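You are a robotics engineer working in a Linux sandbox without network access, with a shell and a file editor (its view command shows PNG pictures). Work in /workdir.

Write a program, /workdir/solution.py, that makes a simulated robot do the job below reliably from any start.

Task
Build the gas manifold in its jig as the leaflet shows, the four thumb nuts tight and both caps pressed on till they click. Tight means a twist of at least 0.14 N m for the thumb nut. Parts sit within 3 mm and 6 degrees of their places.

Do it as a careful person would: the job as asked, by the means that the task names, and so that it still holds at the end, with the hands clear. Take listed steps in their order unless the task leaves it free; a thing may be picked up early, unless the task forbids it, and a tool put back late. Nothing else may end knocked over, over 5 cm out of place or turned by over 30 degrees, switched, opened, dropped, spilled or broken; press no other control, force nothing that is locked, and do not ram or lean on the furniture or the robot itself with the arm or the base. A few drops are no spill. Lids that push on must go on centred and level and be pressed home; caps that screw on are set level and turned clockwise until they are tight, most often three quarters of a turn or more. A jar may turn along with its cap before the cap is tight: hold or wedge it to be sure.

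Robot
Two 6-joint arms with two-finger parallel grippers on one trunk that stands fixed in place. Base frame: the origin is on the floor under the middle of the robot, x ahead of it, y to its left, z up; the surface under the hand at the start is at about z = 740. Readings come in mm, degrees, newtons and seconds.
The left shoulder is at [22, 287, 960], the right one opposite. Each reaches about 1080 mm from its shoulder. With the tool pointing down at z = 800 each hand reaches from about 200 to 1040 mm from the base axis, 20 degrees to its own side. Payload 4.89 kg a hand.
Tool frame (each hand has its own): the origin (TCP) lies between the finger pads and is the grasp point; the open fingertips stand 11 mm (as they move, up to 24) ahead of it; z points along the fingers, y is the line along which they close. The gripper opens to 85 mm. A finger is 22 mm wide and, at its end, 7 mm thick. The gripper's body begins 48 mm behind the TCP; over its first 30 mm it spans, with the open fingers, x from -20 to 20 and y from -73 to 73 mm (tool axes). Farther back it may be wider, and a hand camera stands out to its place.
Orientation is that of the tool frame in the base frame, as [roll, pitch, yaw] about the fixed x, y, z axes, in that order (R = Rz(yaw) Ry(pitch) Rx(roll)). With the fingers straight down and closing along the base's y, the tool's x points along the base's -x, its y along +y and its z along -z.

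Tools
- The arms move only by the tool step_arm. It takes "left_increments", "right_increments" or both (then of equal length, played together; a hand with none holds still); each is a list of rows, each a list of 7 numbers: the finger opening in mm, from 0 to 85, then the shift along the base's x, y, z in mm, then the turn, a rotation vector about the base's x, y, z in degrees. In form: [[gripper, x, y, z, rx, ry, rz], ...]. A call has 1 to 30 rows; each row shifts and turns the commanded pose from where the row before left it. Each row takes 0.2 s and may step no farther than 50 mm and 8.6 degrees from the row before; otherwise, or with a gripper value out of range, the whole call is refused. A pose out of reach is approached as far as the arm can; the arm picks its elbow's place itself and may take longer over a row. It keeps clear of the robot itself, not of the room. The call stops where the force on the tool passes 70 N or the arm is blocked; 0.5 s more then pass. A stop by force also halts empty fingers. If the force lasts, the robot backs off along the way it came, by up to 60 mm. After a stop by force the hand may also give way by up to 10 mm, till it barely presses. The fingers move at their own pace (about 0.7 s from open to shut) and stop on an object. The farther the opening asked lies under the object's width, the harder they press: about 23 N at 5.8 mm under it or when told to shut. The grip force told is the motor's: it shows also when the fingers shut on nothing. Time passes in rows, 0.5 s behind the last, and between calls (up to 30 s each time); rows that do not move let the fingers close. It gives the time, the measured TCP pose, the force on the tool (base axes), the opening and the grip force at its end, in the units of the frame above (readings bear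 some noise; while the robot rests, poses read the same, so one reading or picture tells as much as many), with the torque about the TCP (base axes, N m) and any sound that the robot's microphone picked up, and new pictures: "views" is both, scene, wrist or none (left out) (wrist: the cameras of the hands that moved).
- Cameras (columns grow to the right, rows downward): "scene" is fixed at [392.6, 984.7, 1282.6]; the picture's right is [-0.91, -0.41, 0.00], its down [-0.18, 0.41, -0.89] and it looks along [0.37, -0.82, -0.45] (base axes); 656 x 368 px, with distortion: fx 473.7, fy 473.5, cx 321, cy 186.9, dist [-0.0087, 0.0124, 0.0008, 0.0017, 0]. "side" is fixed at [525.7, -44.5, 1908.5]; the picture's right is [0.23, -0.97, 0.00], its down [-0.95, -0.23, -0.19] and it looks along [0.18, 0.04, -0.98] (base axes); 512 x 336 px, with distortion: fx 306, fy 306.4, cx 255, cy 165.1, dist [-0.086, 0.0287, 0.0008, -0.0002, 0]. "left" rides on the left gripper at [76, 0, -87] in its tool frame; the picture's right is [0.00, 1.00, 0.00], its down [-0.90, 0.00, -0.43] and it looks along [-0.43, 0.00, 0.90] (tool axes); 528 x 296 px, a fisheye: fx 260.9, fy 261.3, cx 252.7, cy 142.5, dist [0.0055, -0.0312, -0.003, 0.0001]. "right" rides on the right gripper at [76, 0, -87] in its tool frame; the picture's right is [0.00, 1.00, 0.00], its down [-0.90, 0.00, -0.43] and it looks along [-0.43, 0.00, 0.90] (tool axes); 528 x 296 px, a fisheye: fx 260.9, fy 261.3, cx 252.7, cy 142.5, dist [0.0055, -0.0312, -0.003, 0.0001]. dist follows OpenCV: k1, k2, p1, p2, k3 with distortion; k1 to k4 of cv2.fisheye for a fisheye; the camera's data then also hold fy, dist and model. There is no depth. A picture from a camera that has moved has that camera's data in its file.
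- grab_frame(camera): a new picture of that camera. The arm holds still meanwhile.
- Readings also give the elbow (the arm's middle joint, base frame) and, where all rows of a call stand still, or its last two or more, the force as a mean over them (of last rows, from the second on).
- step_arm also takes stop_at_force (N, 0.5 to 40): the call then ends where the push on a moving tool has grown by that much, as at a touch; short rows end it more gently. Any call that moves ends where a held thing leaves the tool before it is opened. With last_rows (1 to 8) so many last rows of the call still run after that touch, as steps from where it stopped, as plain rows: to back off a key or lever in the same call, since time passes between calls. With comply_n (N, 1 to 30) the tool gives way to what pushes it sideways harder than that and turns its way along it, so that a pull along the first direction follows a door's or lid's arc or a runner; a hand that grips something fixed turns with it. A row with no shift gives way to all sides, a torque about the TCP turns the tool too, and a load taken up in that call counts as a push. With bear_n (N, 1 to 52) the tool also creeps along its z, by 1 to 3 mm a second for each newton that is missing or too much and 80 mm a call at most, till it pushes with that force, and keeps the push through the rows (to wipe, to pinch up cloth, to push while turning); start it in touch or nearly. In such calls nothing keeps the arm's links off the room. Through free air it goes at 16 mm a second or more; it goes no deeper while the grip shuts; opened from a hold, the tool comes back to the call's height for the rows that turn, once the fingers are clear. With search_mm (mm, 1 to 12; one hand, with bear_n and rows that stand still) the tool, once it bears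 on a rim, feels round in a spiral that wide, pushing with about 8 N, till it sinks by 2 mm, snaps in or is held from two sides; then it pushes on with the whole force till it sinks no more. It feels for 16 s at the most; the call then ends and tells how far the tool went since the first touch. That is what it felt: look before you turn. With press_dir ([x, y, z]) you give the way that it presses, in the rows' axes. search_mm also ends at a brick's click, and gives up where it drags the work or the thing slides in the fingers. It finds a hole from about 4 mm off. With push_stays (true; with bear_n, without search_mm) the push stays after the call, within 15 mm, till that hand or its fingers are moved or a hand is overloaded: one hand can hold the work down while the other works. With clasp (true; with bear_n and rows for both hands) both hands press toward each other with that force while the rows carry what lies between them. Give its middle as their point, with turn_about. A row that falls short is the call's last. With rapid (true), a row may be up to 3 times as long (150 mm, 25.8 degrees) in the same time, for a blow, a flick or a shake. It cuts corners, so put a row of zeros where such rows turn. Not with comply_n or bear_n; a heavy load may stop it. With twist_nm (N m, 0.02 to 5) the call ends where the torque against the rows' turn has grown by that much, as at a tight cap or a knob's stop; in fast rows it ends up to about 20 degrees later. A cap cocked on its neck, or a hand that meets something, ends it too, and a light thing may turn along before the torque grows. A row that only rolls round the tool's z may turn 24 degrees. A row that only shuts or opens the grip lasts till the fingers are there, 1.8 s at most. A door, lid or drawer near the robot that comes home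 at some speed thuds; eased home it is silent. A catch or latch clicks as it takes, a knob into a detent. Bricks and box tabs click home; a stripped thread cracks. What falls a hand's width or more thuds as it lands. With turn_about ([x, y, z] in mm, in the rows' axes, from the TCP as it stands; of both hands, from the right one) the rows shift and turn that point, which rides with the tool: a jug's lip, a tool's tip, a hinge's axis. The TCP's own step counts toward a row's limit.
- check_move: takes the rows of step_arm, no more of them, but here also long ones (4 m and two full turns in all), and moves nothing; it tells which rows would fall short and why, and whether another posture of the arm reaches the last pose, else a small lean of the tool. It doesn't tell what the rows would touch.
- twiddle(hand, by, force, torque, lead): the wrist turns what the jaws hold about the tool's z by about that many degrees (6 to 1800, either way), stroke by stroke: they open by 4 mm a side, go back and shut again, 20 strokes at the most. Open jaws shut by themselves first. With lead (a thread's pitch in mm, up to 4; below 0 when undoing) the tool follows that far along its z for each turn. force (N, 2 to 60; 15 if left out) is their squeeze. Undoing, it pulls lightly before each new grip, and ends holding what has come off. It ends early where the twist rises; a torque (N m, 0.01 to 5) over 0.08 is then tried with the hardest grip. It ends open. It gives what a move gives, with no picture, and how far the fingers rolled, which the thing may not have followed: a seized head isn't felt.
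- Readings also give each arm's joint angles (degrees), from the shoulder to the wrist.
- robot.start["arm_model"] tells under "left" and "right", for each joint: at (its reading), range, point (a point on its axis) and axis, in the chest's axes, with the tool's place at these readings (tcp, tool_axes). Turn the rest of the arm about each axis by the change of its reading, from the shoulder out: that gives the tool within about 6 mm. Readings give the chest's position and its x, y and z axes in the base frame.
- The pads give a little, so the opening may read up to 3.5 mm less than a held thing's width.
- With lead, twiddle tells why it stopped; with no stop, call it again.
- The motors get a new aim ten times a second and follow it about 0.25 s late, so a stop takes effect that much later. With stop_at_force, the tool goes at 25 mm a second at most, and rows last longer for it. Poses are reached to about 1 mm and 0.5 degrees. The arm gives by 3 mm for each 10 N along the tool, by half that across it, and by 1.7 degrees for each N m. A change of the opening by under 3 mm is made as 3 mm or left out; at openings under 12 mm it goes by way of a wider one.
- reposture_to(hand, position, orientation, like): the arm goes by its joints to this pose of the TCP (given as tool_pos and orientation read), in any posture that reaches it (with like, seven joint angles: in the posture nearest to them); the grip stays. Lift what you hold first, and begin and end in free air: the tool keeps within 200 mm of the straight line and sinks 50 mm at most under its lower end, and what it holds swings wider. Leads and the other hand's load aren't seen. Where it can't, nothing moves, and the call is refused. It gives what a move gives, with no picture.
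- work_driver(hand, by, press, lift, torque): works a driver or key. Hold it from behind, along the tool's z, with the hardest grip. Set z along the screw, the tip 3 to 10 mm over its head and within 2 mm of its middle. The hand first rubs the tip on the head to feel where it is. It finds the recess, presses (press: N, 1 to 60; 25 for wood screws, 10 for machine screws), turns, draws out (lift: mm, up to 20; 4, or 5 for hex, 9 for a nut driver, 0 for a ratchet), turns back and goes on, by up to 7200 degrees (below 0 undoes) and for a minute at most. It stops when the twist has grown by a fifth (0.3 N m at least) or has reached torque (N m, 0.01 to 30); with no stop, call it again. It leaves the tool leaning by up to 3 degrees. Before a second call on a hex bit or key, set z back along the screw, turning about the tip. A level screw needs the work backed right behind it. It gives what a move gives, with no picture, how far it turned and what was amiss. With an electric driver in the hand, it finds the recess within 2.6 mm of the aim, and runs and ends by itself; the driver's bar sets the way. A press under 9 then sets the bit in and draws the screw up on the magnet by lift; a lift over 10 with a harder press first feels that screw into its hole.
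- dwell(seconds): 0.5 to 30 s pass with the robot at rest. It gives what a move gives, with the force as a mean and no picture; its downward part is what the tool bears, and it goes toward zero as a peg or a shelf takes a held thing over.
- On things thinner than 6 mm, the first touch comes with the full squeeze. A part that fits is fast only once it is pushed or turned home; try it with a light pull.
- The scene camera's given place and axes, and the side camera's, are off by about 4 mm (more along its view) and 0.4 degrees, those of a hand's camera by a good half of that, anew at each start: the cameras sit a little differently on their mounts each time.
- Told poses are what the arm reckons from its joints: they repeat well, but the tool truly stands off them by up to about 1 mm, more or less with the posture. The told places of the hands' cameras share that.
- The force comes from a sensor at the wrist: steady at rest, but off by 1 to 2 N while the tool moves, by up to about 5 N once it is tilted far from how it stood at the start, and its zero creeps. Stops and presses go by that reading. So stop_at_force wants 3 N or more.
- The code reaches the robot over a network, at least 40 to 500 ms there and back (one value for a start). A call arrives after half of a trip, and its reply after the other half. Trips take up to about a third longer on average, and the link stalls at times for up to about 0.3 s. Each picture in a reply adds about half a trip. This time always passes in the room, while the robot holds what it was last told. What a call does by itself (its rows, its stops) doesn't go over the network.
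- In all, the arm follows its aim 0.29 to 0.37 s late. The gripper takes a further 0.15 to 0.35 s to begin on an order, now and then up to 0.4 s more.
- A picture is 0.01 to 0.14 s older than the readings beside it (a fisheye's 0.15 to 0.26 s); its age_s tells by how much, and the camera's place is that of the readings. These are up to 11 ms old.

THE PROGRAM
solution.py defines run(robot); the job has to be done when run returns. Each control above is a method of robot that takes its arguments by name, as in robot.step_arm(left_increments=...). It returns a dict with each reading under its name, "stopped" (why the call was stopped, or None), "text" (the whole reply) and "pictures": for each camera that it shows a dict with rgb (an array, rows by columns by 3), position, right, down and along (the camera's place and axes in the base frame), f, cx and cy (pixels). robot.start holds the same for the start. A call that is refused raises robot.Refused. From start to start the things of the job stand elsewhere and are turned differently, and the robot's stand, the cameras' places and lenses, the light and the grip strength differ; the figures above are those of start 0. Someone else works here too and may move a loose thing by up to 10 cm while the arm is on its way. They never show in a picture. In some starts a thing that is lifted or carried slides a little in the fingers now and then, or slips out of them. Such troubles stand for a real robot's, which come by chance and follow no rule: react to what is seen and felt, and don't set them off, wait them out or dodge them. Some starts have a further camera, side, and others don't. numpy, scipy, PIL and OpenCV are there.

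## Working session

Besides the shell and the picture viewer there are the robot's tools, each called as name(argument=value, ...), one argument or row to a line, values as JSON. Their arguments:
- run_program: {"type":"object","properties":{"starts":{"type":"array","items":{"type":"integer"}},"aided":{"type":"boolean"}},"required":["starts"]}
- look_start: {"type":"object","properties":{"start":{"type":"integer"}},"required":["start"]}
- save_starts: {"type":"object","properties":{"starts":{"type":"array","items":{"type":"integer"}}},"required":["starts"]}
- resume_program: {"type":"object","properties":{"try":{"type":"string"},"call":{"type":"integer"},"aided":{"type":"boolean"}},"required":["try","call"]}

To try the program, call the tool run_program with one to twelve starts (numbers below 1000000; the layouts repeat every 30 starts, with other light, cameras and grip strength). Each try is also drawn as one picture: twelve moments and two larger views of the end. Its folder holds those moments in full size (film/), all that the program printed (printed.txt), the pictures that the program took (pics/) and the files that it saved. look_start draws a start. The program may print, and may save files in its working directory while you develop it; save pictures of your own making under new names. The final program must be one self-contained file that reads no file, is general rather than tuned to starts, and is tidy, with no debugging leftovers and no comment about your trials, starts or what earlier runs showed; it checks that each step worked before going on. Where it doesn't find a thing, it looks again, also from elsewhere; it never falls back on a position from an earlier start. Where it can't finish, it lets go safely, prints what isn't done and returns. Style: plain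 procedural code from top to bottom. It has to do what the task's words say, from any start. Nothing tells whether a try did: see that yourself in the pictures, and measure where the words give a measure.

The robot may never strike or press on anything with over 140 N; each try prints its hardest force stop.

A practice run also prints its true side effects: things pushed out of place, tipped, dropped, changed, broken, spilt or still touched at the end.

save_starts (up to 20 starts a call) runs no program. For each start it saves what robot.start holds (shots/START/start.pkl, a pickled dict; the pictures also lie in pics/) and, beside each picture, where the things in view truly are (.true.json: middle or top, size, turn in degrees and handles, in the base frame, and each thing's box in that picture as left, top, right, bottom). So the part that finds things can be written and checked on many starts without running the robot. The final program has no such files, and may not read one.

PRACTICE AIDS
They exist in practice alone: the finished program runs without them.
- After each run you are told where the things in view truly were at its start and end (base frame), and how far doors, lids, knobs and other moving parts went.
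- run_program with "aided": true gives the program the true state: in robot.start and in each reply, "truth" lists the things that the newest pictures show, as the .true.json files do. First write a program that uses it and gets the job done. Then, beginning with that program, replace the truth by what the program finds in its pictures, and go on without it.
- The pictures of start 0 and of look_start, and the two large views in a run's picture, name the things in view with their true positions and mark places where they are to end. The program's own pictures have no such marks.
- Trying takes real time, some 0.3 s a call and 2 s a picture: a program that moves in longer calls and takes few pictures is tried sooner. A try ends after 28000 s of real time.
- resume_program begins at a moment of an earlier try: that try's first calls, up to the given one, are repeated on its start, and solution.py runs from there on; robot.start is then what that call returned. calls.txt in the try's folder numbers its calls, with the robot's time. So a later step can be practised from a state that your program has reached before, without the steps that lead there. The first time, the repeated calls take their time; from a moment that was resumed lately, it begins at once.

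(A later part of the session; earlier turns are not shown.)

```bash
cd /workdir; ls; wc -l src/*; cat build.sh; ls runs | tail -40; nproc
```

```text
build.sh
old
pics
runs
shots
solution.py
src
start0
tmp
  159 src/a_geom.py
  187 src/b_models.py
  513 src/c_vision.py
  205 src/d_arms.py
  134 src/e_plan.py
  337 src/f_job.py
    7 src/y_notight.py
    5 src/y_survey.py
   83 src/z_dev.py
 1630 total
#!/bin/bash
# usage: build.sh [final | extra dev files]
cd /workdir
if [ "$1" = final ]; then cat src/[a-f]_*.py > solution.py; else cat src/[a-f]_*.py src/z_dev.py "$@" > solution.py; fi
python -c "exec(open('solution.py').read())" && wc -l solution.py
007_start0
008_start0
009_start0
010_start0
011_start0
012_start0
013_start0
013_start1
013_start10
013_start11
013_start13
013_start18
013_start20
013_start24
013_start26
013_start28
013_start6
013_start9
014_start18
014_start28
014_start6
014_start9
015_start12
015_start14
015_start15
015_start16
015_start17
015_start19
015_start2
015_start3
015_start4
015_start5
015_start7
015_start8
016_start21
016_start22
016_start23
016_start25
016_start27
016_start29
2
```

```bash
cd /workdir; cat src/a_geom.py src/b_models.py
```

```text
"""Builds the gas manifold in its jig.

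The hand cameras survey the table and are calibrated on the jig. Then, in the leaflet's
order, each part is found, looked at from close by, gripped, felt into its seat and checked.
Lengths are in mm, angles in degrees, and poses are 4 x 4 matrices in the base frame.
"""
import functools

import cv2
import numpy as np
from scipy import ndimage
from scipy.spatial.transform import Rotation

X, Y, UP = np.eye(3)
TABLE = 740.0
world = {}


# ---------------------------------------------------------------- poses

def turn(vector):
    """Rotation matrix of a rotation vector in degrees."""
    return cv2.Rodrigues(np.radians(np.asarray(vector, float)))[0]


def turn_vector(matrix):
    return Rotation.from_matrix(matrix).as_rotvec(degrees=True)


def pose(position=(0, 0, 0), rotation=None):
    result = np.eye(4)
    result[:3, 3] = position
    if rotation is not None:
        result[:3, :3] = rotation
    return result


def yawed(degrees, position=(0, 0, 0)):
    return pose(position, turn(degrees * UP))


def inverse(p):
    return pose(-p[:3, :3].T @ p[:3, 3], p[:3, :3].T)


def apply(p, points):
    return np.asarray(points, float) @ p[:3, :3].T + p[:3, 3]


def shifted(p, shift):
    return pose(p[:3, 3] + shift, p[:3, :3])


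def turned_about(p, vector, point):
    rotation = turn(vector)
    return pose(point + rotation @ (p[:3, 3] - point), rotation @ p[:3, :3])


def unit(v):
    return v / (np.linalg.norm(v, axis=-1, keepdims=True) + 1e-12)


def angle(a, b):
    return np.degrees(np.arccos(np.clip((unit(a) * unit(b)).sum(-1), -1, 1)))


def swing(a, b):
    """The shortest rotation vector that turns direction a into b."""
    axis = np.cross(a, b)
    return (unit(axis) if axis.any() else X) * angle(a, b)


def distance(a, b):
    return float(np.linalg.norm(np.subtract(a, b)))


def ramp(value, low, high):
    return np.clip((value - low) / (high - low), 0, 1)


# ---------------------------------------------------------------- shapes

def extrude(outline, axis, start, end):
    """A convex solid is a pair of matching polygons."""
    outline = np.array(outline, float)
    return np.array([np.insert(outline, axis, start, 1), np.insert(outline, axis, end, 1)])


def box(x, y, z):
    return extrude([(x[0], y[0]), (x[1], y[0]), (x[1], y[1]), (x[0], y[1])], 2, *z)


def circle(centre, radius, sides=20):
    a = 2 * np.pi * (np.arange(sides) + 0.5) / sides
    return np.array(centre, float) + radius * np.c_[np.cos(a), np.sin(a)]


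def rod(axis, centre, start, end, radius, end_radius=None):
    """Cylinder or cone along a coordinate axis."""
    return np.array([np.insert(circle(centre, radius), axis, start, 1),
                     np.insert(circle(centre, end_radius or radius), axis, end, 1)])


def shape(solids, rings=(), spacing=2.0):
    """Face planes and edge samples of convex solids; rings (x, y, z, radius) are marks on top faces."""
    planes, skins, samples = [], [], []
    for low, high in solids:
        sides = np.arange(len(low))
        after = np.roll(sides, -1)
        normals = unit(np.vstack([np.cross(low[after] - low, high - low),
                                  [np.cross(end[1] - end[0], end[2] - end[1]) for end in (low, high)]]))
        on_face = np.vstack([low, low[0], high[0]])
        normals *= np.sign(((on_face - (low + high).mean(0) / 2) * normals).sum(1))[:, None]
        planes.append(np.c_[normals, (normals * on_face).sum(1)])
        start, end = np.vstack([low, high, low]), np.vstack([low[after], high[after], high])
        face1 = normals[np.tile(sides, 3)]
        face2 = normals[np.r_[0 * sides - 2, 0 * sides - 1, np.roll(sides, 1)]]
        counts = np.maximum(np.round(np.linalg.norm(end - start, axis=1) / spacing), 1).astype(int)
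        edge = np.repeat(np.arange(len(counts)), counts)
        share = np.concatenate([(np.arange(count) + 0.5) / count for count in counts])
        points = start[edge] + (end - start)[edge] * share[:, None]
        samples.append(np.c_[points, unit(end - start)[edge], face1[edge], face2[edge]])
        skins.append(np.vstack([low, high, points[counts[edge] * spacing > 60][::3]]))
    for x, y, z, radius in rings:
        samples += [[[x + radius * u, y + radius * v, z, -v, u, 0, *UP, u, v, 0]] for u, v in circle((0, 0), 1)]
    points, along, face1, face2 = np.split(np.vstack(samples), 4, 1)
    skin = np.vstack(skins)
    return {"planes": planes, "all_planes": np.vstack(planes),
            "first_planes": np.cumsum([0] + [len(p) for p in planes[:-1]]),
            "skin": skin, "skin_cuts": np.cumsum([len(s) for s in skins[:-1]], dtype=int),
            "points": points, "along": along, "face1": face1, "face2": face2,
            "middle": points.mean(0), "radius": np.linalg.norm(skin - points.mean(0), axis=1).max()}


def hidden(body, points, eye):
    """Which points the body hides from the eye (all in the body's frame)."""
    normals, offsets = body["all_planes"][:, :3], body["all_planes"][:, 3] - 0.15
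    rate = unit(eye - points) @ normals.T
    rate[np.abs(rate) < 1e-9] = 1e-9
    crossing = (offsets - points @ normals.T) / rate
    enter = np.maximum.reduceat(np.where(rate < 0, crossing, 0), body["first_planes"], 1)
    leave = np.minimum.reduceat(np.where(rate > 0, crossing, 1e6), body["first_planes"], 1)
    return (np.maximum(enter, 0) < leave).any(1)


def visible_edges(body, eye, outline_only):
    """The edge samples that show from the eye, and the direction that leads off the body at each."""
    towards = unit(eye - body["points"])
    front1, front2 = ((towards * body[face]).sum(1) > 0 for face in ("face1", "face2"))
    sharp = (body["face1"] * body["face2"]).sum(1) < 0.6
    index = np.flatnonzero((front1 != front2) | (front1 & sharp & (not outline_only)))
    points, towards = body["points"][index], towards[index]
    outward = unit(np.cross(towards, body["along"][index]))
    outward *= np.sign((outward * (body["face1"] + body["face2"])[index]).sum(1))[:, None]
    probes = points + 0.4 * outward - 500 * unit(eye - points - 0.4 * outward) if outline_only else points
    shown = ~hidden(body, probes, eye)
    return points[shown], outward[shown]


# ---------------------------------------------------------------- the things of the job

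POCKETS = (112.5, 37.5, -37.5, -112.5)
PLATE_TOP, VALVE_TOP, REST_TOP, TRAY_TOP, PEG_SHOULDER = 12.0, 38.0, 33.3, 8.0, 22.0
STUD, TEST_POINT, INLET, TUBE = 19.5, 145.5, -197.0, 17.2
NUT_TOP, THREAD_LENGTH, THREAD_LEAD, TIGHT = 74.85, 4.7, 0.8, 0.2


def jig_blocks():
    """The blue pockets, pipe rests and end stop. The origin lies amid the pockets."""
    solids = [extrude([(181.4, 12), (191.6, 12), (191.6, 59), (185.2, 59), (181.4, 53.4)], 0, -12, 12)]
    for s in (-1, 1):
        wall = np.array([(0, 12), (6, 12), (6, 19), (1.4, 19), (0, 16.6)]) * (s, 1)
        for y in POCKETS:
            solids += [extrude(wall + (y + s * 12.6, 0), 0, -33.6, 33.6),
                       extrude(wall + (s * 27.6, 0), 1, y - 12.6, y + 12.6)]
        ear = np.array([(22.9, REST_TOP), (29.8, REST_TOP), (29.8, 45), (25.65, 45), (22.9, 40.6)])
        solids.append(box((-29.8, 29.8), (s * 149.2, s * 170.8), (12, REST_TOP)))
        solids += [extrude(ear * (side, 1), 1, s * 149.2, s * 170.8) for side in (-1, 1)]
    return solids


def jig_shape():
    screws = [(x, y, PLATE_TOP + 0.5, 4.35) for x in (-57, 57) for y in (-213.5, 188.5)]
    return shape([box((-65, 65), (-221.5, 196.5), (0, PLATE_TOP))] + jig_blocks(), screws, 3.0)


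def tray_shape():
    solids = [box((-49.4, 49.4), (-84.5, 84.5), (0, TRAY_TOP))]
    for y in (-60, -20, 20, 60):
        solids += [rod(2, (-26, y), TRAY_TOP, PEG_SHOULDER, 5.3), rod(2, (-26, y), PEG_SHOULDER, 28, 3),
                   rod(2, (22.4, y), TRAY_TOP, 16, 2)]
    return shape(solids, [(x, y, TRAY_TOP + 0.5, 4.35) for x in (-41, 41) for y in (-76.2, 76.2)], 3.0)


def valve_shape():
    """The long spindle points along -x."""
    def slab(x, y, z, chamfer):
        corners = [(x - chamfer, -y), (x, chamfer - y), (x, y - chamfer), (x - chamfer, y)]
        return [(s * u, s * v, z) for s in (1, -1) for u, v in corners]
    axis = (0, 16.3)
    return shape([np.array([slab(26.9, 12, 0, 2), slab(26.9, 12, 24, 2)]),
                  np.array([slab(26.9, 12, 24, 2), slab(24.9, 10, 26, 0.8)]),
                  rod(0, axis, -26.9, -36, 7.7), rod(0, axis, -36, -58.3, 3.6),
                  rod(0, axis, 26.9, 34, 6.6), rod(0, axis, 34, 43.2, 5), rod(2, (0, 0), 26, 36, 3.2),
                  rod(2, (-STUD, 0), 26, 35, 2.35), rod(2, (STUD, 0), 26, 40, 2.5)])


def saddle_shape():
    solids = [box((-6, 6), (-9, 9), (21.15, 23))]
    for s in (-1, 1):
        solids += [box((s * 9.05, s * 10.9), (-9, 9), (0, 17.5)), box((s * 10.9, s * 13.5), (-9, 9), (0, 1.85)),
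                   extrude([(s * 10.9, 17.5), (s * 6, 23), (s * 5.3, 21.15), (s * 9.05, 16.8)], 1, -9, 9),
                   rod(2, (s * STUD, 0), 0, 1.85, 8.17)]
    return shape(solids)


def pipe_shape():
    """The origin lies between the feet, and the closed end points along +y."""
    def section(a):
        return [(u, INLET + 13 - (13 + v) * np.sin(a), TUBE + 13 - (13 + v) * np.cos(a)) for u, v in circle((0, 0), 8.2)]
    cuts = np.linspace(INLET + 13, 172, 10)
    solids = [rod(1, (0, TUBE), start, end, 8.2) for start, end in zip(cuts, cuts[1:])]
    solids += [np.array([section(a), section(a + np.pi / 6)]) for a in np.arange(3) * np.pi / 6]
    solids += [box((-22, 22), (y - 7.5, y + 7.5), (0, 2)) for y in (-160, 160)]
    return shape(solids + [rod(1, (0, TUBE), 172, 181, 8.8), rod(2, (0, INLET), TUBE + 13, 45, 8.2),
                           rod(2, (0, INLET), 45, 66.5, 10), rod(2, (0, TEST_POINT), 22, 29, 7),
                           rod(2, (0, TEST_POINT), 29, 41.5, 4.2)], spacing=3.0)


def fingertip(opening):
    """How far the fingertips stand ahead of the TCP."""
    return float(np.interp(opening, [0, 20, 30, 40, 60, 85], [23.8, 24.1, 23.3, 22.1, 18.7, 10.5]))


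@functools.lru_cache(None)
def gripper(opening):
    """Shapes of the fingers, of their links and of the bulk of the hand, in the tool frame."""
    y, z = opening / 2, fingertip(opening)
    knuckle = np.interp(opening, [0, 40, 85], [62, 67, 72]), np.interp(opening, [0, 40, 85], [-62, -72, -90])
    fingers, links = [], []
    for s in (-1, 1):
        fingers += [box((-11, 11), (s * y, s * (y + 7)), (z - 38, z)),
                    box((-9, 9), (s * (y + 7), s * (y + 12.5)), (z - 38, z - 5))]
        follower = [(y - 1, z - 38), (y + 13, z - 38), (y + 34, z - 45), (y + 36, z - 56), (y - 1, z - 56)]
        coupler = [(y + 34, z - 45), knuckle, (knuckle[0] - 14, knuckle[1]), (y + 22, z - 52)]
        inner = [(y - 1, z - 46), (y + 14, z - 46), (24, -80), (5, -80)]
        links += [extrude(np.array(outline) * (s, 1), 0, -half, half)
                  for outline, half in ((follower, 14), (coupler, 12), (inner, 19.5))]
    links.append(box((-15, 15), (-25, 25), (-70, -48)))
    bulk = [box((-20, 20), (-40, 40), (-100, -66)), rod(2, (0, 0), -200, -100, 40),
            box((-55, -29), (-19, 19), (-120, -80)),
            extrude([(64, -94), (89, -82), (100, -105), (38, -126), (38, -114)], 1, -14, 14)]
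    return {"tips": shape(fingers, spacing=3.5)["points"], "in_view": shape(fingers + links, spacing=50.0),
            "bulk": shape(links + bulk, spacing=12.0)["points"]}


def pinches(centre, width, closing, tilts, holds, roll=0):
    """Grips that close along an axis of the part and come from above it, or tilted about that axis.

    A hold tells how far the pads reach past the centre, how far they stand aside, and its cost.
    """
    grips = []
    for tilt in tilts:
        rolled = turn(roll * np.cross(closing, UP))
        z = rolled @ turn(tilt * closing) @ -UP
        for y in (rolled @ closing, rolled @ -closing):
            x = np.cross(y, z)
            for depth, aside, cost in holds:
                tcp = centre + (depth - fingertip(width)) * z + aside * x
                grips.append({"tool": pose(tcp, np.c_[x, y, z]), "width": width, "cost": cost,
                              "centre": np.array(centre, float)})
    return grips


def rest(down, rank, leans=((0, 0, 0),)):
    """A way to lie. Rank counts the regrips back to upright; let go at one of the leans, it falls this way."""
    return {"down": unit(np.array(down, float)), "rank": rank, "leans": leans}


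def grip_table(grips, symmetry):
    return {"grips": grips, "symmetry": symmetry, "turns": np.array([yawed(a) for a in range(0, 360, symmetry)]),
            **{key + "s": np.array([grip[key] for grip in grips]) for key in ("tool", "width", "cost")}}


def part(body, paint, symmetry, rests, grips, entry, drop, push):
    """entry: height over the seat where it meets its guides; drop: how far it may fall home; push: newtons."""
    return dict(grip_table(grips, symmetry), body=body, paint=paint, rests=rests, entry=entry, drop=drop, push=push)


def cap_part(paint, radius, height, entry):
    body = shape([rod(2, (0, 0), 0, height - 1, radius), rod(2, (0, 0), height - 1, height, radius, radius - 1)])
    grips = pinches((0, 0, height - 7), 2 * radius, Y, (0, 8, 16, 24, 32, 45), [(4, 0, 0), (0, 0, 1)])
    grips += pinches((0, 0, height / 2), 2 * radius, Y, (45, 135), [(1, 0, 2), (2, 6, 3), (2, -6, 3)])
    return part(body, paint, 15, [rest(-UP, 0), rest(X, 1), rest(UP, 2)], grips, entry, 0, 22)


def make_parts():
    corners = [(2, 7, 2), (2, -7, 2)]
    valve = pinches((0, 0, 17), 24, Y, (0, 10, -10, 20, -20, 30, -30, 40, -40), [(6, 0, 0), (1, 0, 1)])
    seal = pinches((0, 0, 2), 14, Y, (0, 8, 16, 24, 32), [(3.2, 0, 0), (1.2, 0, 1), (1, 7, 2), (1, -7, 2)])
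    saddle = pinches((0, 0, 17), 18, Y, (0, 10, 20, 30, 40), [(2, 0, 0), (-1, 0, 1)])
    saddle += pinches((0, 0, 12), 18, Y, (55, 70, 85, 100, 115, 130, 145, 180), [(3, 0, 1)] + corners)
    nut = pinches((0, 0, 30), 22, Y, (0, 20, 28, 35, 42, 50), [(4, 0, 0), (1.5, 0, 1)] + corners)
    nut += pinches((0, 0, 30), 22, Y, (62, 77, 95, 112, 125, 137), [(4, 0, 3), (2, 7, 3.5), (2, -7, 3.5)])
    nut += pinches((0, 0, 17.5), 35, Y, (0,), [(0, 0, 4), (0, 7, 4), (0, -7, 4), (-2, 9, 5), (-2, -9, 5)], 90)
    nut += pinches((0, 0, 9), 11, Y, (105, 125, 145), [(2, 0, 1), (2, 7, 2), (2, -7, 2)])
    pipe = []
    for side in (-1, 1):
        valve += pinches((-39, 0, 16.3), 15.4, Y, (0,), [(2, 0, 3)], side * 68)
        saddle += pinches((0, 2.5 * side, 13), 21.8, X, (45 * side,), [(2, 0, 3), (0, 0, 3.5)])
    for roll in (0, 10, -10, 20, -20, 30, -30, 65, -65):
        pipe += pinches((0, -12, TUBE), 17, X, (0, 12, -12, 24, -24), [(8, 0, 0), (4, 0, 1)], roll)
    return {
        "valve": part(valve_shape(), "brass", 360,
                      [rest(-UP, 0, [0 * X, 22 * X, -22 * X]), rest(Y, 1), rest(-Y, 1)], valve, 7, 2, 10),
        "seal": part(shape([rod(2, (0, 0), 0, 4, 7)]), "red", 15, [rest(-UP, 0), rest(X, 1)], seal, 10, 4, 6),
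        "pipe": part(pipe_shape(), "black", 360,
                     [rest(-UP, 0, [0 * Y, 35 * Y, -35 * Y]), rest((65, 0, 12), 1), rest((-65, 0, 12), 1)],
                     pipe, 19, 1, 12),
        "saddle": part(saddle_shape(), "brass", 180,
                       [rest(-UP, 0, [0 * Y, 20 * Y, 40 * Y]), rest(Y, 1), rest((0.7, 0, 0.72), 1), rest(UP, 2)],
                       saddle, 18, 7.5, 8),
        "nut": part(shape([rod(2, (0, 0), 0, 25, 5.5), rod(2, (0, 0), 25, 35, 11)]), "brass", 15,
                    [rest((25, 0, -5.5), 0, [0 * Y, 20 * Y]), rest(UP, 1), rest(-UP, 1)], nut, 7.5, 0, 6),
        "test point cap": cap_part("green", 7.45, 17, 10.5),
        "inlet cap": cap_part("yellow", 13.4, 18, 13),
    }


def make_seats():
    """Where the parts go in the jig's frame, in the leaflet's order. A nut's seat is the top of its thread."""
    places = [("valve", (0, y, PLATE_TOP)) for y in POCKETS] + [("seal", (0, y, VALVE_TOP)) for y in POCKETS]
    places += [("pipe", (0, 0, REST_TOP))] + [("saddle", (0, y, VALVE_TOP)) for y in POCKETS]
    places += [("nut", (STUD, y, NUT_TOP + THREAD_LENGTH - 35)) for y in POCKETS]
    places += [("test point cap", (0, TEST_POINT, 64.5)), ("inlet cap", (0, INLET, 87))]
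    return [{"kind": kind, "place": np.array(place, float), "thing": None, "shift": np.zeros(3), "done": False}
            for kind, place in places]


JIG, JIG_BLOCKS, TRAY, PARTS = jig_shape(), shape(jig_blocks()), tray_shape(), make_parts()
LEAFLET = shape([extrude([(0, 0), (190, 0), (150, 260)], 1, -210, 210)], spacing=8.0)


PROBE = grip_table([grip for tilt in (0, 3, 6) for grip in pinches((0, 0, 0), 0, Y, (tilt,), [(-0.19 * tilt, 0, tilt)])], 30)
TWIST = grip_table([grip for tilt in (0, 1.5, 3) for grip in pinches((0, 0, 30), 22, Y, (tilt,), [(3.5, 0, tilt)])], 30)
```

```bash
cd /workdir; sed -n 1,270p src/c_vision.py
```

```text
# ---------------------------------------------------------------- pictures

def project(view, points):
    q = (np.asarray(points, float) - view["pose"][:3, 3]) @ view["pose"][:3, :3]
    radius = np.hypot(q[..., 0], q[..., 1]) + 1e-9
    theta = np.arctan2(radius, q[..., 2])
    bent = theta * np.polyval(view["bend"], np.minimum(theta, 1.4) ** 2)
    return q[..., :2] * (bent / radius)[..., None] * view["focal"] + view["centre"]


def at_height(view, pixels, z):
    """The points at height z that these pixels show."""
    m = (np.asarray(pixels, float) - view["centre"]) / view["focal"]
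    theta = bent = np.hypot(m[..., 0], m[..., 1]) + 1e-9
    for _ in range(5):
        theta = bent / np.polyval(view["bend"], np.minimum(theta, 1.4) ** 2)
    rays = np.concatenate([m * (np.sin(theta) / bent)[..., None], np.cos(theta)[..., None]], -1)
    rays = rays @ view["pose"][:3, :3].T
    eye = view["pose"][:3, 3]
    return eye + rays * ((z - eye[2]) / np.minimum(rays[..., 2], -0.05))[..., None]


def pixel_size(view, point):
    return distance(point, view["pose"][:3, 3]) / view["focal"][0]


def sample(image, pixels):
    pixels = pixels.astype(np.float32).reshape(len(pixels), -1, 2)
    return cv2.remap(image.astype(np.float32, copy=False), pixels[..., 0], pixels[..., 1], cv2.INTER_LINEAR)


def grown(mask, pixels):
    return cv2.dilate(mask.astype(np.uint8), np.ones((2 * pixels + 1,) * 2, np.uint8)) > 0


def draw(body, pixels, size):
    """The silhouette of a body whose skin lies at these pixels."""
    mask = np.zeros(size, np.uint8)
    for piece in np.split(np.round(pixels * 8).astype(np.int32), body["skin_cuts"]):
        cv2.fillConvexPoly(mask, cv2.convexHull(piece), 1, cv2.LINE_8, 3)
    return mask > 0


def silhouette(view, body, where):
    return draw(body, project(view, apply(where, body["skin"])), view["lens"].shape)


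def crop(image, corner, size):
    """A window of the image, with zeros where it reaches past the edge."""
    shift = np.float32([[1, 0, -corner[0]], [0, 1, -corner[1]]])
    return cv2.warpAffine(image, shift, (int(size[0]), int(size[1])), flags=cv2.INTER_NEAREST)


def aim_view(view):
    """Sets the camera's pose from the told one and the arm's calibration, and leaves out the fingers."""
    arm = view["arm"]
    view["pose"] = shifted(view["told"] @ arm["mount"], arm["offset"] - arm["bias"])
    view["tool"] = shifted(view["told_tool"], arm["offset"])
    hand = silhouette(view, gripper(round(view["opening"]))["in_view"], view["tool"])
    view["usable"] = view["free"] = view["lens"] & ~grown(hand, 4)


def make_view(arm, picture):
    """A picture with its lightness, warmth and redness measured against the table top."""
    left, _, right = np.linalg.svd(np.array([picture[axis] for axis in ("right", "down", "along")]).T)
    rgb = cv2.GaussianBlur(picture["rgb"].astype(np.float32), (0, 0), 0.6)
    pixels = np.stack(np.meshgrid(np.arange(rgb.shape[1]), np.arange(rgb.shape[0])), -1)
    view = {"arm": arm, "told": pose(picture["position"], left @ right), "opening": arm["opening"],
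            "told_tool": shifted(arm["tool"], -arm["offset"]), "bend": np.r_[picture["dist"][::-1], 1],
            "focal": np.array([picture["f"], picture["fy"]]), "centre": np.array([picture["cx"], picture["cy"]])}
    view["lens"] = np.pad(np.linalg.norm(pixels[2:-2, 2:-2] - view["centre"], axis=2) < 0.99 * picture["f"], 2)
    aim_view(view)
    r, g, b = cv2.split(np.log(rgb + 12))
    colours = np.dstack([(r + g + b) / 3, (r + g) / 2 - b, r - g])
    ground = at_height(view, pixels[::2, ::2], TABLE)
    near = view["usable"][::2, ::2] & (np.abs(ground[..., 0] - 830) < 230) & (np.abs(ground[..., 1]) < 620)
    seen = colours[::2, ::2][near & (colours[::2, ::2, 0] > 4.3)]
    if arm["table"] is None:
        arm["table"] = np.percentile(seen, (50, 30, 50), axis=0).diagonal()
    for _ in range(4):
        alike = seen[np.abs(seen[:, 1] - arm["table"][1]) < 0.04]
        if len(alike) > 1500:
            arm["table"] = np.median(alike, 0)
    view["colours"] = (colours - arm["table"]).astype(np.float32)
    view["blue"] = view["colours"][..., 1] < -0.3
    view["bare"] = (np.abs(view["colours"]) < (0.5, 0.04, 0.04)).all(2)
    view["glare"] = rgb[..., 0] > 243
    return view


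def painted(strength, least):
    """1 where a colour has over half the strength of the patch that it belongs to, else 0."""
    return ramp(strength / np.maximum(cv2.dilate(strength, np.ones((5, 5), np.uint8)), least), 0.35, 0.65)


def mark_parts(view):
    """Adds maps of where the picture shows parts, by their paint, and leaves out all but the table."""
    light, warm, red = cv2.split(view["colours"])
    pixels = np.stack(np.meshgrid(np.arange(light.shape[1]), np.arange(light.shape[0])), -1)
    view["usable"] &= heights_at(world["top"], at_height(view, pixels, TABLE))
    view["usable"] &= ~grown(silhouette(view, LEAFLET, world["leaflet"]), 5)
    over, glare = warm.copy(), view["glare"]
    for body, where in ((JIG, world["jig"]), (TRAY, world["tray"])):
        plate = grown(silhouette(view, body, where), 2)
        white = warm[plate & view["usable"] & (np.abs(warm - 0.08) < 0.12)]
        over -= cv2.blur(plate.astype(np.float32), (3, 3)) * (np.median(white) if len(white) > 200 else 0.12)
        glare = glare & ~grown(plate, 2)
    dark = painted(np.minimum(-light, 1.6), 1.6) * (warm > -0.12)
    view["red"] = painted(1 - np.exp(-red), 0.35) * (warm < 1.6 * red)
    for outline in cv2.findContours((view["red"] > 0.9).astype(np.uint8), cv2.RETR_EXTERNAL, cv2.CHAIN_APPROX_SIMPLE)[0]:
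        cv2.fillConvexPoly(view["red"], cv2.convexHull(outline), 1)
    view["green"] = painted(1 - np.exp(red), 0.35) * ramp(warm, -0.25, -0.1)
    view["yellow"] = painted(1 - np.exp(-warm), 0.6) * grown(warm > 0.6 - 0.8 * np.minimum(light + 0.3, 0), 3)
    view["brass"] = view["black"] = np.max([painted(np.minimum(over, 0.5), 0.13), dark, glare], 0)
    view["seeds"] = {"brass": (over > 0.12) & (np.abs(red) < 0.25) & (light > -0.9), "black": dark > 0.5}
    mask_things([view], [])


def mask_things(views, things, paint=None):
    """Leaves out of the views what these things cover, as far as it could be taken for this paint."""
    for view in views:
        covered = np.zeros_like(view["usable"])
        for thing in things:
            its = PARTS[thing["kind"]]
            if paint in ("brass", "black", None, its["paint"]):
                covered |= silhouette(view, its["body"], thing["pose"])
        view["free"] = view["usable"] & ~grown(covered, 3)
        view["known"] = (view["free"] & ~view["blue"]).astype(np.float32)


def find_edges(view, body, where, reach, paint):
    """Looks across the body's edges in the picture: of a part only the outline, of a fixture all."""
    eye = view["pose"][:3, 3]
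    points, outward = visible_edges(body, apply(inverse(where), eye), paint is not None)
    points, outward = apply(where, points), outward @ where[:3, :3].T
    pixels = project(view, points)
    keep = sample(view["free"], pixels)[:, 0] > 0.99 if len(points) else np.zeros(0, bool)
    if paint:
        back = inverse(world["jig"])
        keep[keep] = ~hidden(JIG_BLOCKS, apply(back, points[keep]), apply(back, eye))
    if keep.sum() < 4:
        return None
    points, outward, pixels = points[keep], outward[keep], pixels[keep]
    jacobian = np.stack([project(view, points + 0.1 * axis) - pixels for axis in np.eye(3)], 2) * 10
    along = unit(np.einsum("nij,nj->ni", jacobian, np.cross(outward, unit(eye - points))))
    across = np.c_[-along[:, 1], along[:, 0]]
    across *= np.sign(np.einsum("ni,nij,nj->n", across, jacobian, outward))[:, None]
    reach = max(1.5, reach / pixel_size(view, points.mean(0)))
    steps = np.arange(-np.ceil(reach) - 1, np.ceil(reach) + 1.1, 0.5)
    lines = pixels[:, None] + steps[:, None] * across[:, None]
    profile = sum(sample(view["colours"], lines + k * along[:, None]) for k in (-1, 0, 1)) / 3
    slope = np.linalg.norm((profile[:, 2:] - profile[:, :-2]) * (1, 2.5, 1.5), axis=2)
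    middle, steps, lines = slope[:, 1:-1], steps[2:-2], lines[:, 2:-2]
    score = np.minimum(middle, 0.2 + 0.1 * middle) * ((middle >= slope[:, 2:]) & (middle > slope[:, :-2]))
    trust = ramp(middle, 0.03, 0.12)
    if paint:
        inner, outer = lines - 1.2 * across[:, None], lines + 3 * across[:, None]
        trust *= ramp(sample(view[paint], inner) - sample(view[paint], outer), 0.2, 0.7)
        trust *= sample(view["free"], outer)
    score *= trust * np.exp(-0.8 * (steps / reach) ** 2)
    row, best = np.arange(len(points)), score.argmax(1)
    a, b, c = (slope[row, best + k] for k in range(3))
    offsets = steps[best] + np.clip(0.25 * (a - c) / np.minimum(a - 2 * b + c, -1e-6), -0.3, 0.3)
    return points, np.einsum("ni,nij->nj", across, jacobian), offsets, trust[row, best] * (score[row, best] > 0), reach


def fit(body, where, views, spread, reaches, paint=None, axes=np.eye(3), calibrate=False):
    """Moves the body's pose till its edges lie on the pictures'. spread: how far it may be off, per axis.

    The arm's own error lets each view slide a little against the last one.
    With calibrate, the camera's place on the hand is fitted too.
    """
    arm, wrists = views[-1]["arm"], [apply(view["tool"], -WRIST * UP) for view in views]
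    slack = [min(0.03 + 0.003 * distance(wrist, wrists[-1]), 0.7) if view["arm"] is arm else 1.2
             for view, wrist in zip(views, wrists)]
    spread = np.r_[spread, np.repeat((3, 0.4) if calibrate else (0, 0), 3), np.repeat(slack, 3)] + 1e-4
    total = np.zeros(len(spread))
    for reach in reaches:
        centre, rows = apply(where, body["middle"]), []
        for i, view in enumerate(views):
            found = find_edges(view, body, where, reach, paint)
            if found:
                points, gain, offsets, trust, pixels = found
                eye, camera = view["pose"][:3, 3], view["pose"][:3, :3]
                slide = np.zeros((len(points), 3 * len(views)))
                slide[:, 3 * i:3 * i + 3] = gain
                rows.append(np.c_[gain @ axes, np.radians(np.cross(points - centre, gain) @ axes), -gain @ camera,
                                  np.radians(np.cross(gain, points - eye) @ camera), slide,
                                  offsets, trust, np.full(len(points), pixels)])
        if not rows:
            break
        rows = np.vstack(rows)
        matrix, (offsets, trust, pixels) = rows[:, :-3], rows[:, -3:].T
        step = np.zeros(len(spread))
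        for scale in (1, 0.6, 0.4, 0.3, 0.3):
            weighted = matrix.T * trust / (1 + ((offsets - matrix @ step) / (scale * pixels)) ** 2)
            step = np.linalg.solve(weighted @ matrix + np.diag(spread ** -2), weighted @ offsets - total / spread ** 2)
        total[:12] += step[:12]
        where = shifted(turned_about(where, axes @ step[3:6], centre), axes @ step[:3])
        if calibrate:
            arm["mount"] = arm["mount"] @ pose(step[6:9], turn(step[9:12]))
            for view in views:
                aim_view(view)
    return where


def cover(kind, where, view, play):
    """Lays a part's silhouette on the picture's marks, up to play mm off its place.

    Gives the shared, the joint and the visible area as shares of the silhouette, and the level shift.
    """
    body, centre = PARTS[kind]["body"], apply(where, PARTS[kind]["body"]["middle"])
    pixels, scale = project(view, apply(where, body["skin"])), pixel_size(view, centre)
    ring, play = int(7 / scale) + 2, int(round(play / scale))
    corner = np.floor(pixels.min(0)).astype(int) - ring
    size = np.minimum(np.ceil(pixels.max(0)).astype(int) + ring - corner, 900)
    inside = draw(body, pixels - corner, size[::-1]).astype(np.float32)
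    known, marks = (crop(view[name], corner - play, size + 2 * play) for name in ("known", PARTS[kind]["paint"]))
    marks *= known
    gain = cv2.matchTemplate(2 * marks - known, inside, cv2.TM_CCORR)
    gain -= 0.01 * np.hypot(*(np.indices(gain.shape) - play))
    row, column = np.unravel_index(gain.argmax(), gain.shape)
    known, marks = (image[row:row + size[1], column:column + size[0]] for image in (known, marks))
    areas = np.array([(marks * inside).sum(), (known * inside + marks * (grown(inside, ring) - inside)).sum(),
                      (known * inside).sum()]) / (inside.sum() + 1)
    return areas, at_height(view, project(view, centre) + (column - play, row - play), centre[2]) - centre


def overlap(kind, where, views):
    """How well a part in this pose and the pictures cover each other, from 0 to 1, and how much of it shows."""
    both, either, shown = sum(cover(kind, where, view, 1.5)[0] for view in views)
    return both / (either + 0.05), shown


# ---------------------------------------------------------------- the table seen from above

MAP_CORNER, MAP_SIZE = np.array([400, -850]), (950, 1700)


def heights_at(heights, points):
    cells = np.clip(np.round(points[..., :2] - MAP_CORNER), 0, np.subtract(MAP_SIZE, 1)).astype(int)
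    return heights[cells[..., 0], cells[..., 1]]


def add_heights(heights, body, where):
    """Raises a map of 1 mm cells to the body's top, widened by a little."""
    for planes, skin in zip(body["planes"], np.split(apply(where, body["skin"]), body["skin_cuts"])):
        low = np.clip(np.floor(skin.min(0)[:2] - MAP_CORNER) - 1, 0, MAP_SIZE).astype(int)
        high = np.clip(np.ceil(skin.max(0)[:2] - MAP_CORNER) + 2, 0, MAP_SIZE).astype(int)
        window = np.s_[low[0]:high[0], low[1]:high[1]]
        normals = planes[:, :3] @ where[:3, :3].T
        offsets = planes[:, 3] + normals @ where[:3, 3] + 0.7 * np.hypot(normals[:, 0], normals[:, 1])
        rise = np.where(np.abs(normals[:, 2]) < 1e-4, 1e-4, normals[:, 2])
        z = (offsets - (np.moveaxis(np.mgrid[window], 0, -1) + MAP_CORNER) @ normals[:, :2].T) / rise
        top, bottom = z[..., rise > 0].min(2), z[..., rise < 0].max(2)
        heights[window] = np.maximum(heights[window], np.where(top >= bottom, np.minimum(top, skin[:, 2].max()), 0))


def fixtures():
    return [(body, world[name]) for name, body in (("jig", JIG), ("leaflet", LEAFLET), ("tray", TRAY)) if name in world]


def obstacles(without=None):
    """Height maps of all that is in the way: as it is, widened by a little, and widened by more."""
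    close = world["fixed"].copy()
    for thing in world["things"]:
        if thing is not without:
            add_heights(close, PARTS[thing["kind"]]["body"], thing["pose"])
    return [cv2.dilate(close, np.ones((size, size), np.uint8)) for size in (1, 5, 15)]
```

```bash
cd /workdir; sed -n 271,520p src/c_vision.py
```

```text
def plan_view(views, marks, z):
    """The mean of the views' marks on a 3 mm grid at height z."""
    cells = np.moveaxis(np.mgrid[:MAP_SIZE[0]:3, :MAP_SIZE[1]:3], 0, -1) + MAP_CORNER
    points = np.dstack([cells, np.full(cells.shape[:2], z)])
    hits = looks = 0
    for view, marked in zip(views, marks):
        pixels = project(view, points)
        steep = angle(points - view["pose"][:3, 3], -UP) < 62
        hits = hits + steep * sample(marked * view["free"], pixels)
        looks = looks + steep * sample(view["free"], pixels)
    return (hits / np.maximum(looks, 1)).astype(np.float32)


def match_plan(plan, body, yaws):
    """Where the body's footprint lies in a plan view, and how well it matches."""
    best = -1, None
    for yaw in yaws:
        footprint = draw(body, apply(yawed(yaw), body["skin"])[:, 1::-1] / 3 + 120, (240, 240))
        rows, columns = np.nonzero(grown(footprint, 6))
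        window = np.s_[rows.min():rows.max() + 1, columns.min():columns.max() + 1]
        ring = grown(footprint, 6) & ~footprint
        template = (footprint / footprint.sum() - ring / ring.sum())[window].astype(np.float32)
        scores = cv2.matchTemplate(plan, template, cv2.TM_CCORR)
        cell = np.unravel_index(scores.argmax(), scores.shape) - np.array([rows.min(), columns.min()]) + 120
        if scores.max() > best[0]:
            best = scores.max(), yawed(yaw, (*(MAP_CORNER + 3 * cell), TABLE))
    return best


def find_fixture(name, body, footprint, views, plan):
    score, where = match_plan(plan, footprint, range(-40, 41, 2))
    if score > 0.3:
        world[name] = fit(body, where, views, (8, 8, 0, 0, 0, 4), (8, 6, 4, 3))
    return score > 0.3


def find_jig(views):
    return find_fixture("jig", JIG, JIG_BLOCKS, views, plan_view(views, [v["blue"] for v in views], TABLE + 19))


def calibrate(views):
    """Fits each camera's place on its hand, and shifts each arm's readings so that both agree on the jig.

    The bias is the part of the camera's told place against the tool's that doesn't turn with the hand.
    """
    start = world["jig"]
    for arm in world["arms"]:
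        own = [view for view in views if view["arm"] is arm]
        turning = np.vstack([np.c_[view["told_tool"][:3, :3], np.eye(3)] for view in own])
        apart = np.concatenate([(view["told"] - view["told_tool"])[:3, 3] for view in own])
        arm["bias"] = np.linalg.lstsq(turning, apart, rcond=None)[0][3:]
        for view in own:
            aim_view(view)
        seen = fit(JIG_BLOCKS, start, own, (4, 4, 3, 0.1, 0.1, 1), (10, 7, 5, 3, 2), "blue", calibrate=True)
        seen = fit(JIG, seen, own, (4, 4, 3, 0.1, 0.1, 1), (1.5, 1.2, 0.8, 0.8), calibrate=True)
        if arm is world["arms"][0]:
            world["jig"] = pose((*seen[:2, 3], TABLE), turn(turn_vector(seen[:3, :3]) * UP))
        arm["offset"] = world["jig"][:3, 3] - seen[:3, 3]
        arm["tool"] = shifted(arm["tool"], arm["offset"])
        for view in own:
            aim_view(view)


def map_table(views):
    """Finds the table top, and on it the leaflet's stand and the tray."""
    bare = plan_view(views, [view["bare"] for view in views], TABLE)
    top = np.zeros(MAP_SIZE, np.uint8)
    cv2.fillConvexPoly(top, cv2.convexHull(cv2.findNonZero((~grown(bare < 0.6, 5)).astype(np.uint8))) * 3, 1)
    world["top"] = grown(top, 6)
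    bright = plan_view(views, [ramp(view["colours"][..., 0], -0.05, 0.15) for view in views], TABLE + TRAY_TOP)
    for name, body, plan in (("leaflet", LEAFLET, bare < 0.15), ("tray", TRAY, bright), (None, None, None)):
        world["fixed"] = np.full(MAP_SIZE, TABLE, np.float32)
        for known, where in fixtures():
            add_heights(world["fixed"], known, where)
        vacant = (world["top"] & ~grown(world["fixed"] > TABLE, 6))[::3, ::3]
        if name and not find_fixture(name, body, body, views, (plan * vacant).astype(np.float32)):
            return False
    return True


# ---------------------------------------------------------------- finding parts

def lowest(kind, rotation):
    return (PARTS[kind]["body"]["skin"] @ rotation[2]).min()


def nearest_rest(kind, where):
    """The way of lying that this pose is closest to, and by what rotation vector it gets there."""
    its = PARTS[kind]
    options = [(way, where[:3, :3] @ own[:3, :3] @ way["down"]) for way in its["rests"] for own in its["turns"]]
    way, down = min(options, key=lambda option: option[1][2])
    return way, swing(down, -UP)


def tidied(kind, where):
    """The same pose, with a round part turned about its axis till its y is level, and a seal face up."""
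    if PARTS[kind]["symmetry"] > 90:
        return where
    if kind == "seal" and where[2, 2] < 0:
        where = where @ pose(4 * UP, turn(180 * X))
    z = where[:3, 2]
    y = unit(np.cross(UP, z)) if abs(z[2]) < 0.9999 else unit(np.cross(z, X))
    return pose(where[:3, 3], np.c_[np.cross(y, z), y, z])


def supports(kind, point, radius=16):
    """Heights of the surfaces that a part near this point may lie on."""
    around = heights_at(world["fixed"], point[:2] + radius * np.mgrid[-1:1:31j, -1:1:31j].reshape(2, -1).T)
    levels, counts = np.unique(np.round(around - TABLE), return_counts=True)
    levels = set(levels[counts > 0.05 * len(around)]) or {0}
    if kind == "seal" and TRAY_TOP in levels:
        levels.add(PEG_SHOULDER)
    if abs(apply(inverse(world["jig"]), point)[0]) < 60 and PLATE_TOP in levels:
        levels.add(VALVE_TOP)
    return TABLE + np.array(sorted(levels))


def refine(kind, where, views, reaches=(4, 2.5, 1.5)):
    """Fits a part's pose: lying on a level surface, or leaning if the pictures clearly say so."""
    body, paint = PARTS[kind]["body"], PARTS[kind]["paint"]
    where = tidied(kind, where)
    free = tidied(kind, fit(body, where, views, (6, 6, 3, 8, 8, 20), reaches + (1,), paint))
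    way, righting = nearest_rest(kind, free)
    lying = turned_about(free, righting, apply(free, body["middle"]))
    bottom = lying[2, 3] + lowest(kind, lying[:3, :3])
    level = min(supports(kind, lying[:3, 3]), key=lambda z: abs(z - bottom))
    lying = fit(body, shifted(lying, (level - bottom) * UP), views, (4, 4, 0.3, 0, 0, 10), (3, 1.5, 1), paint)
    scores = [overlap(kind, option, views)[0] - 0.015 * way["rank"] for option in (lying, free)]
    middle = apply(lying, body["middle"])
    propped = len(supports(kind, middle, body["radius"])) > 1 or any(
        np.linalg.norm(apply(thing["pose"], PARTS[thing["kind"]]["body"]["points"]) - middle, axis=1).min()
        < body["radius"] + 3 for thing in world["things"])
    scores[1] -= 0.03 + 0.02 * pixel_size(views[-1], middle) if propped else 0.2
    return (scores[0], tidied(kind, lying)) if scores[0] > scores[1] else (scores[1], free)


def best_views(views, point, count=3):
    """The nearest views by one arm that show this point, the newest last."""
    def cost(view):
        around = project(view, point + 12 * np.r_[np.eye(3), -np.eye(3)])
        return pixel_size(view, point) / (sample(view["usable"], around).mean() ** 2 + 1e-6)
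    costs = [cost(view) for view in views]
    arm = views[np.argmin(costs)]["arm"]
    order = [i for i in np.argsort(costs) if views[i]["arm"] is arm and costs[i] <= 2.5 * min(costs)]
    return [views[i] for i in sorted(order[:count])]


def guesses_at(kind, point, view, views, tumbled):
    """The likeliest poses of a part about this point, for each way that it may lie."""
    its, guesses = PARTS[kind], []
    downs = [way["down"] for way in its["rests"]]
    if tumbled:
        downs = [d for d in unit(np.mgrid[-1:2, -1:2, -1:2].reshape(3, -1).T)
                 if d.any() and (its["symmetry"] > 90 or d[1] == 0 <= d[0])]
    for down in downs:
        options = []
        for yaw in range(0, its["symmetry"] if abs(down[2]) > 0.99 else 360, 15):
            rotation = turn(yaw * UP) @ turn(swing(down, -UP))
            middle = rotation @ its["body"]["middle"]
            for z in supports(kind, point) - lowest(kind, rotation):
                where = pose(at_height(view, project(view, point), z + middle[2]) - middle, rotation)
                (both, either, _), shift = cover(kind, where, view, 0.5 * its["body"]["radius"])
                options.append((both / (either + 0.05), shifted(where, shift)))
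        options.sort(key=lambda option: -option[0])
        guesses += [(overlap(kind, where, views)[0], kind, where) for _, where in options[:4]]
    return guesses


def best_fit(guesses, views, reaches):
    score, where, kind = max(((*refine(kind, where, views, reaches), kind) for _, kind, where in guesses),
                             key=lambda result: result[0])
    shown = max(overlap(kind, where, [view])[1] for view in views)
    return {"score": score, "shown": shown, "kind": kind, "pose": where, "seat": None,
            "found_with": world["last_view"]}


def identify(kinds, point, view, views):
    """The part and pose that best explain the marks that this view shows round the point."""
    views, guesses = best_views(views, point), []
    for tumbled in (False, True):
        guesses += [guess for kind in kinds for guess in guesses_at(kind, point, view, views, tumbled)]
        guesses.sort(key=lambda guess: -guess[0])
        thing = best_fit([guess for guess in guesses[:6] if guess[0] >= guesses[0][0] - 0.15], views, (5, 3, 1.5))
        if not 0.4 < thing["score"] < 0.65:
            break
    return thing


def identify_pipe(views):
    """The pipe is the one long dark line; its fittings tell which way round it lies."""
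    its = PARTS["pipe"]
    plan = plan_view(views, [view["seeds"]["black"] for view in views], TABLE + 15)
    tube = shape([rod(1, (0, 0), -188, 188, 8)], spacing=50.0)
    _, line = match_plan(plan, tube, range(0, 180, 2))
    guesses = []
    for way in its["rests"]:
        for yaw in (0, 180):
            rotation = line[:3, :3] @ turn(yaw * UP) @ turn(swing(way["down"], -UP))
            origin = (line[:3, 3] - rotation @ (0, -8, 15)) * (1, 1, 0) + (TABLE - lowest("pipe", rotation)) * UP
            guesses.append((0, "pipe", pose(origin, rotation)))
    return best_fit(guesses, best_views(views, line[:3, 3], 5), (20, 12, 6, 3, 2))


def blobs(view, paint):
    """Middles of the patches of this paint that no known thing explains, each with how far off it is."""
    marks = (view[paint] > 0.5) & view["free"]
    seeds = view["seeds"].get(paint, marks) & marks
    count, labels, stats, middles = cv2.connectedComponentsWithStats(marks.astype(np.uint8))
    strong = np.bincount(labels[seeds], minlength=count)
    cut = np.bincount(labels[grown(~view["free"], 1)], minlength=count) > 0
    for i in np.flatnonzero(strong > 5):
        point = at_height(view, middles[i], TABLE + 12)
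        scale = pixel_size(view, point)
        if strong[i] * scale ** 2 > (70 if paint == "brass" else 40) and scale < 2.1:
            yield scale * (1 + cut[i]), point


def surplus(kind):
    """How many more parts of this kind are known than the job needs."""
    return sum(thing["kind"] == kind for thing in world["things"]) - sum(seat["kind"] == kind for seat in world["seats"])


def find_things(views):
    """Adds the parts that these views show and that are not known yet."""
    things = world["things"]
    if surplus("pipe") < 0 and len(views) > 3:
        mask_things(views, things)
        things += [thing for thing in [identify_pipe(views)] if thing["score"] > 0.5]
    for paint in ("red", "green", "yellow", "brass"):
        kinds = [kind for kind, its in PARTS.items() if its["paint"] == paint]
        mask_things(views, things, paint)
        tried = []
        for _, point, view in sorted([(*blob, view) for view in views for blob in blobs(view, paint)],
                                     key=lambda patch: patch[0]):
            if sum(distance(point, other) < 15 for other in tried) > 1 or \
                    not any(distance(point, other) < 4 for _, other in blobs(view, paint)):
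                continue
            tried.append(point)
            thing = identify(kinds, point, view, views)
            if thing["score"] > (0.55 if surplus(thing["kind"]) < 0 else 0.72) and thing["shown"] > 0.45:
                things.append(thing)
                mask_things(views, things, paint)
```

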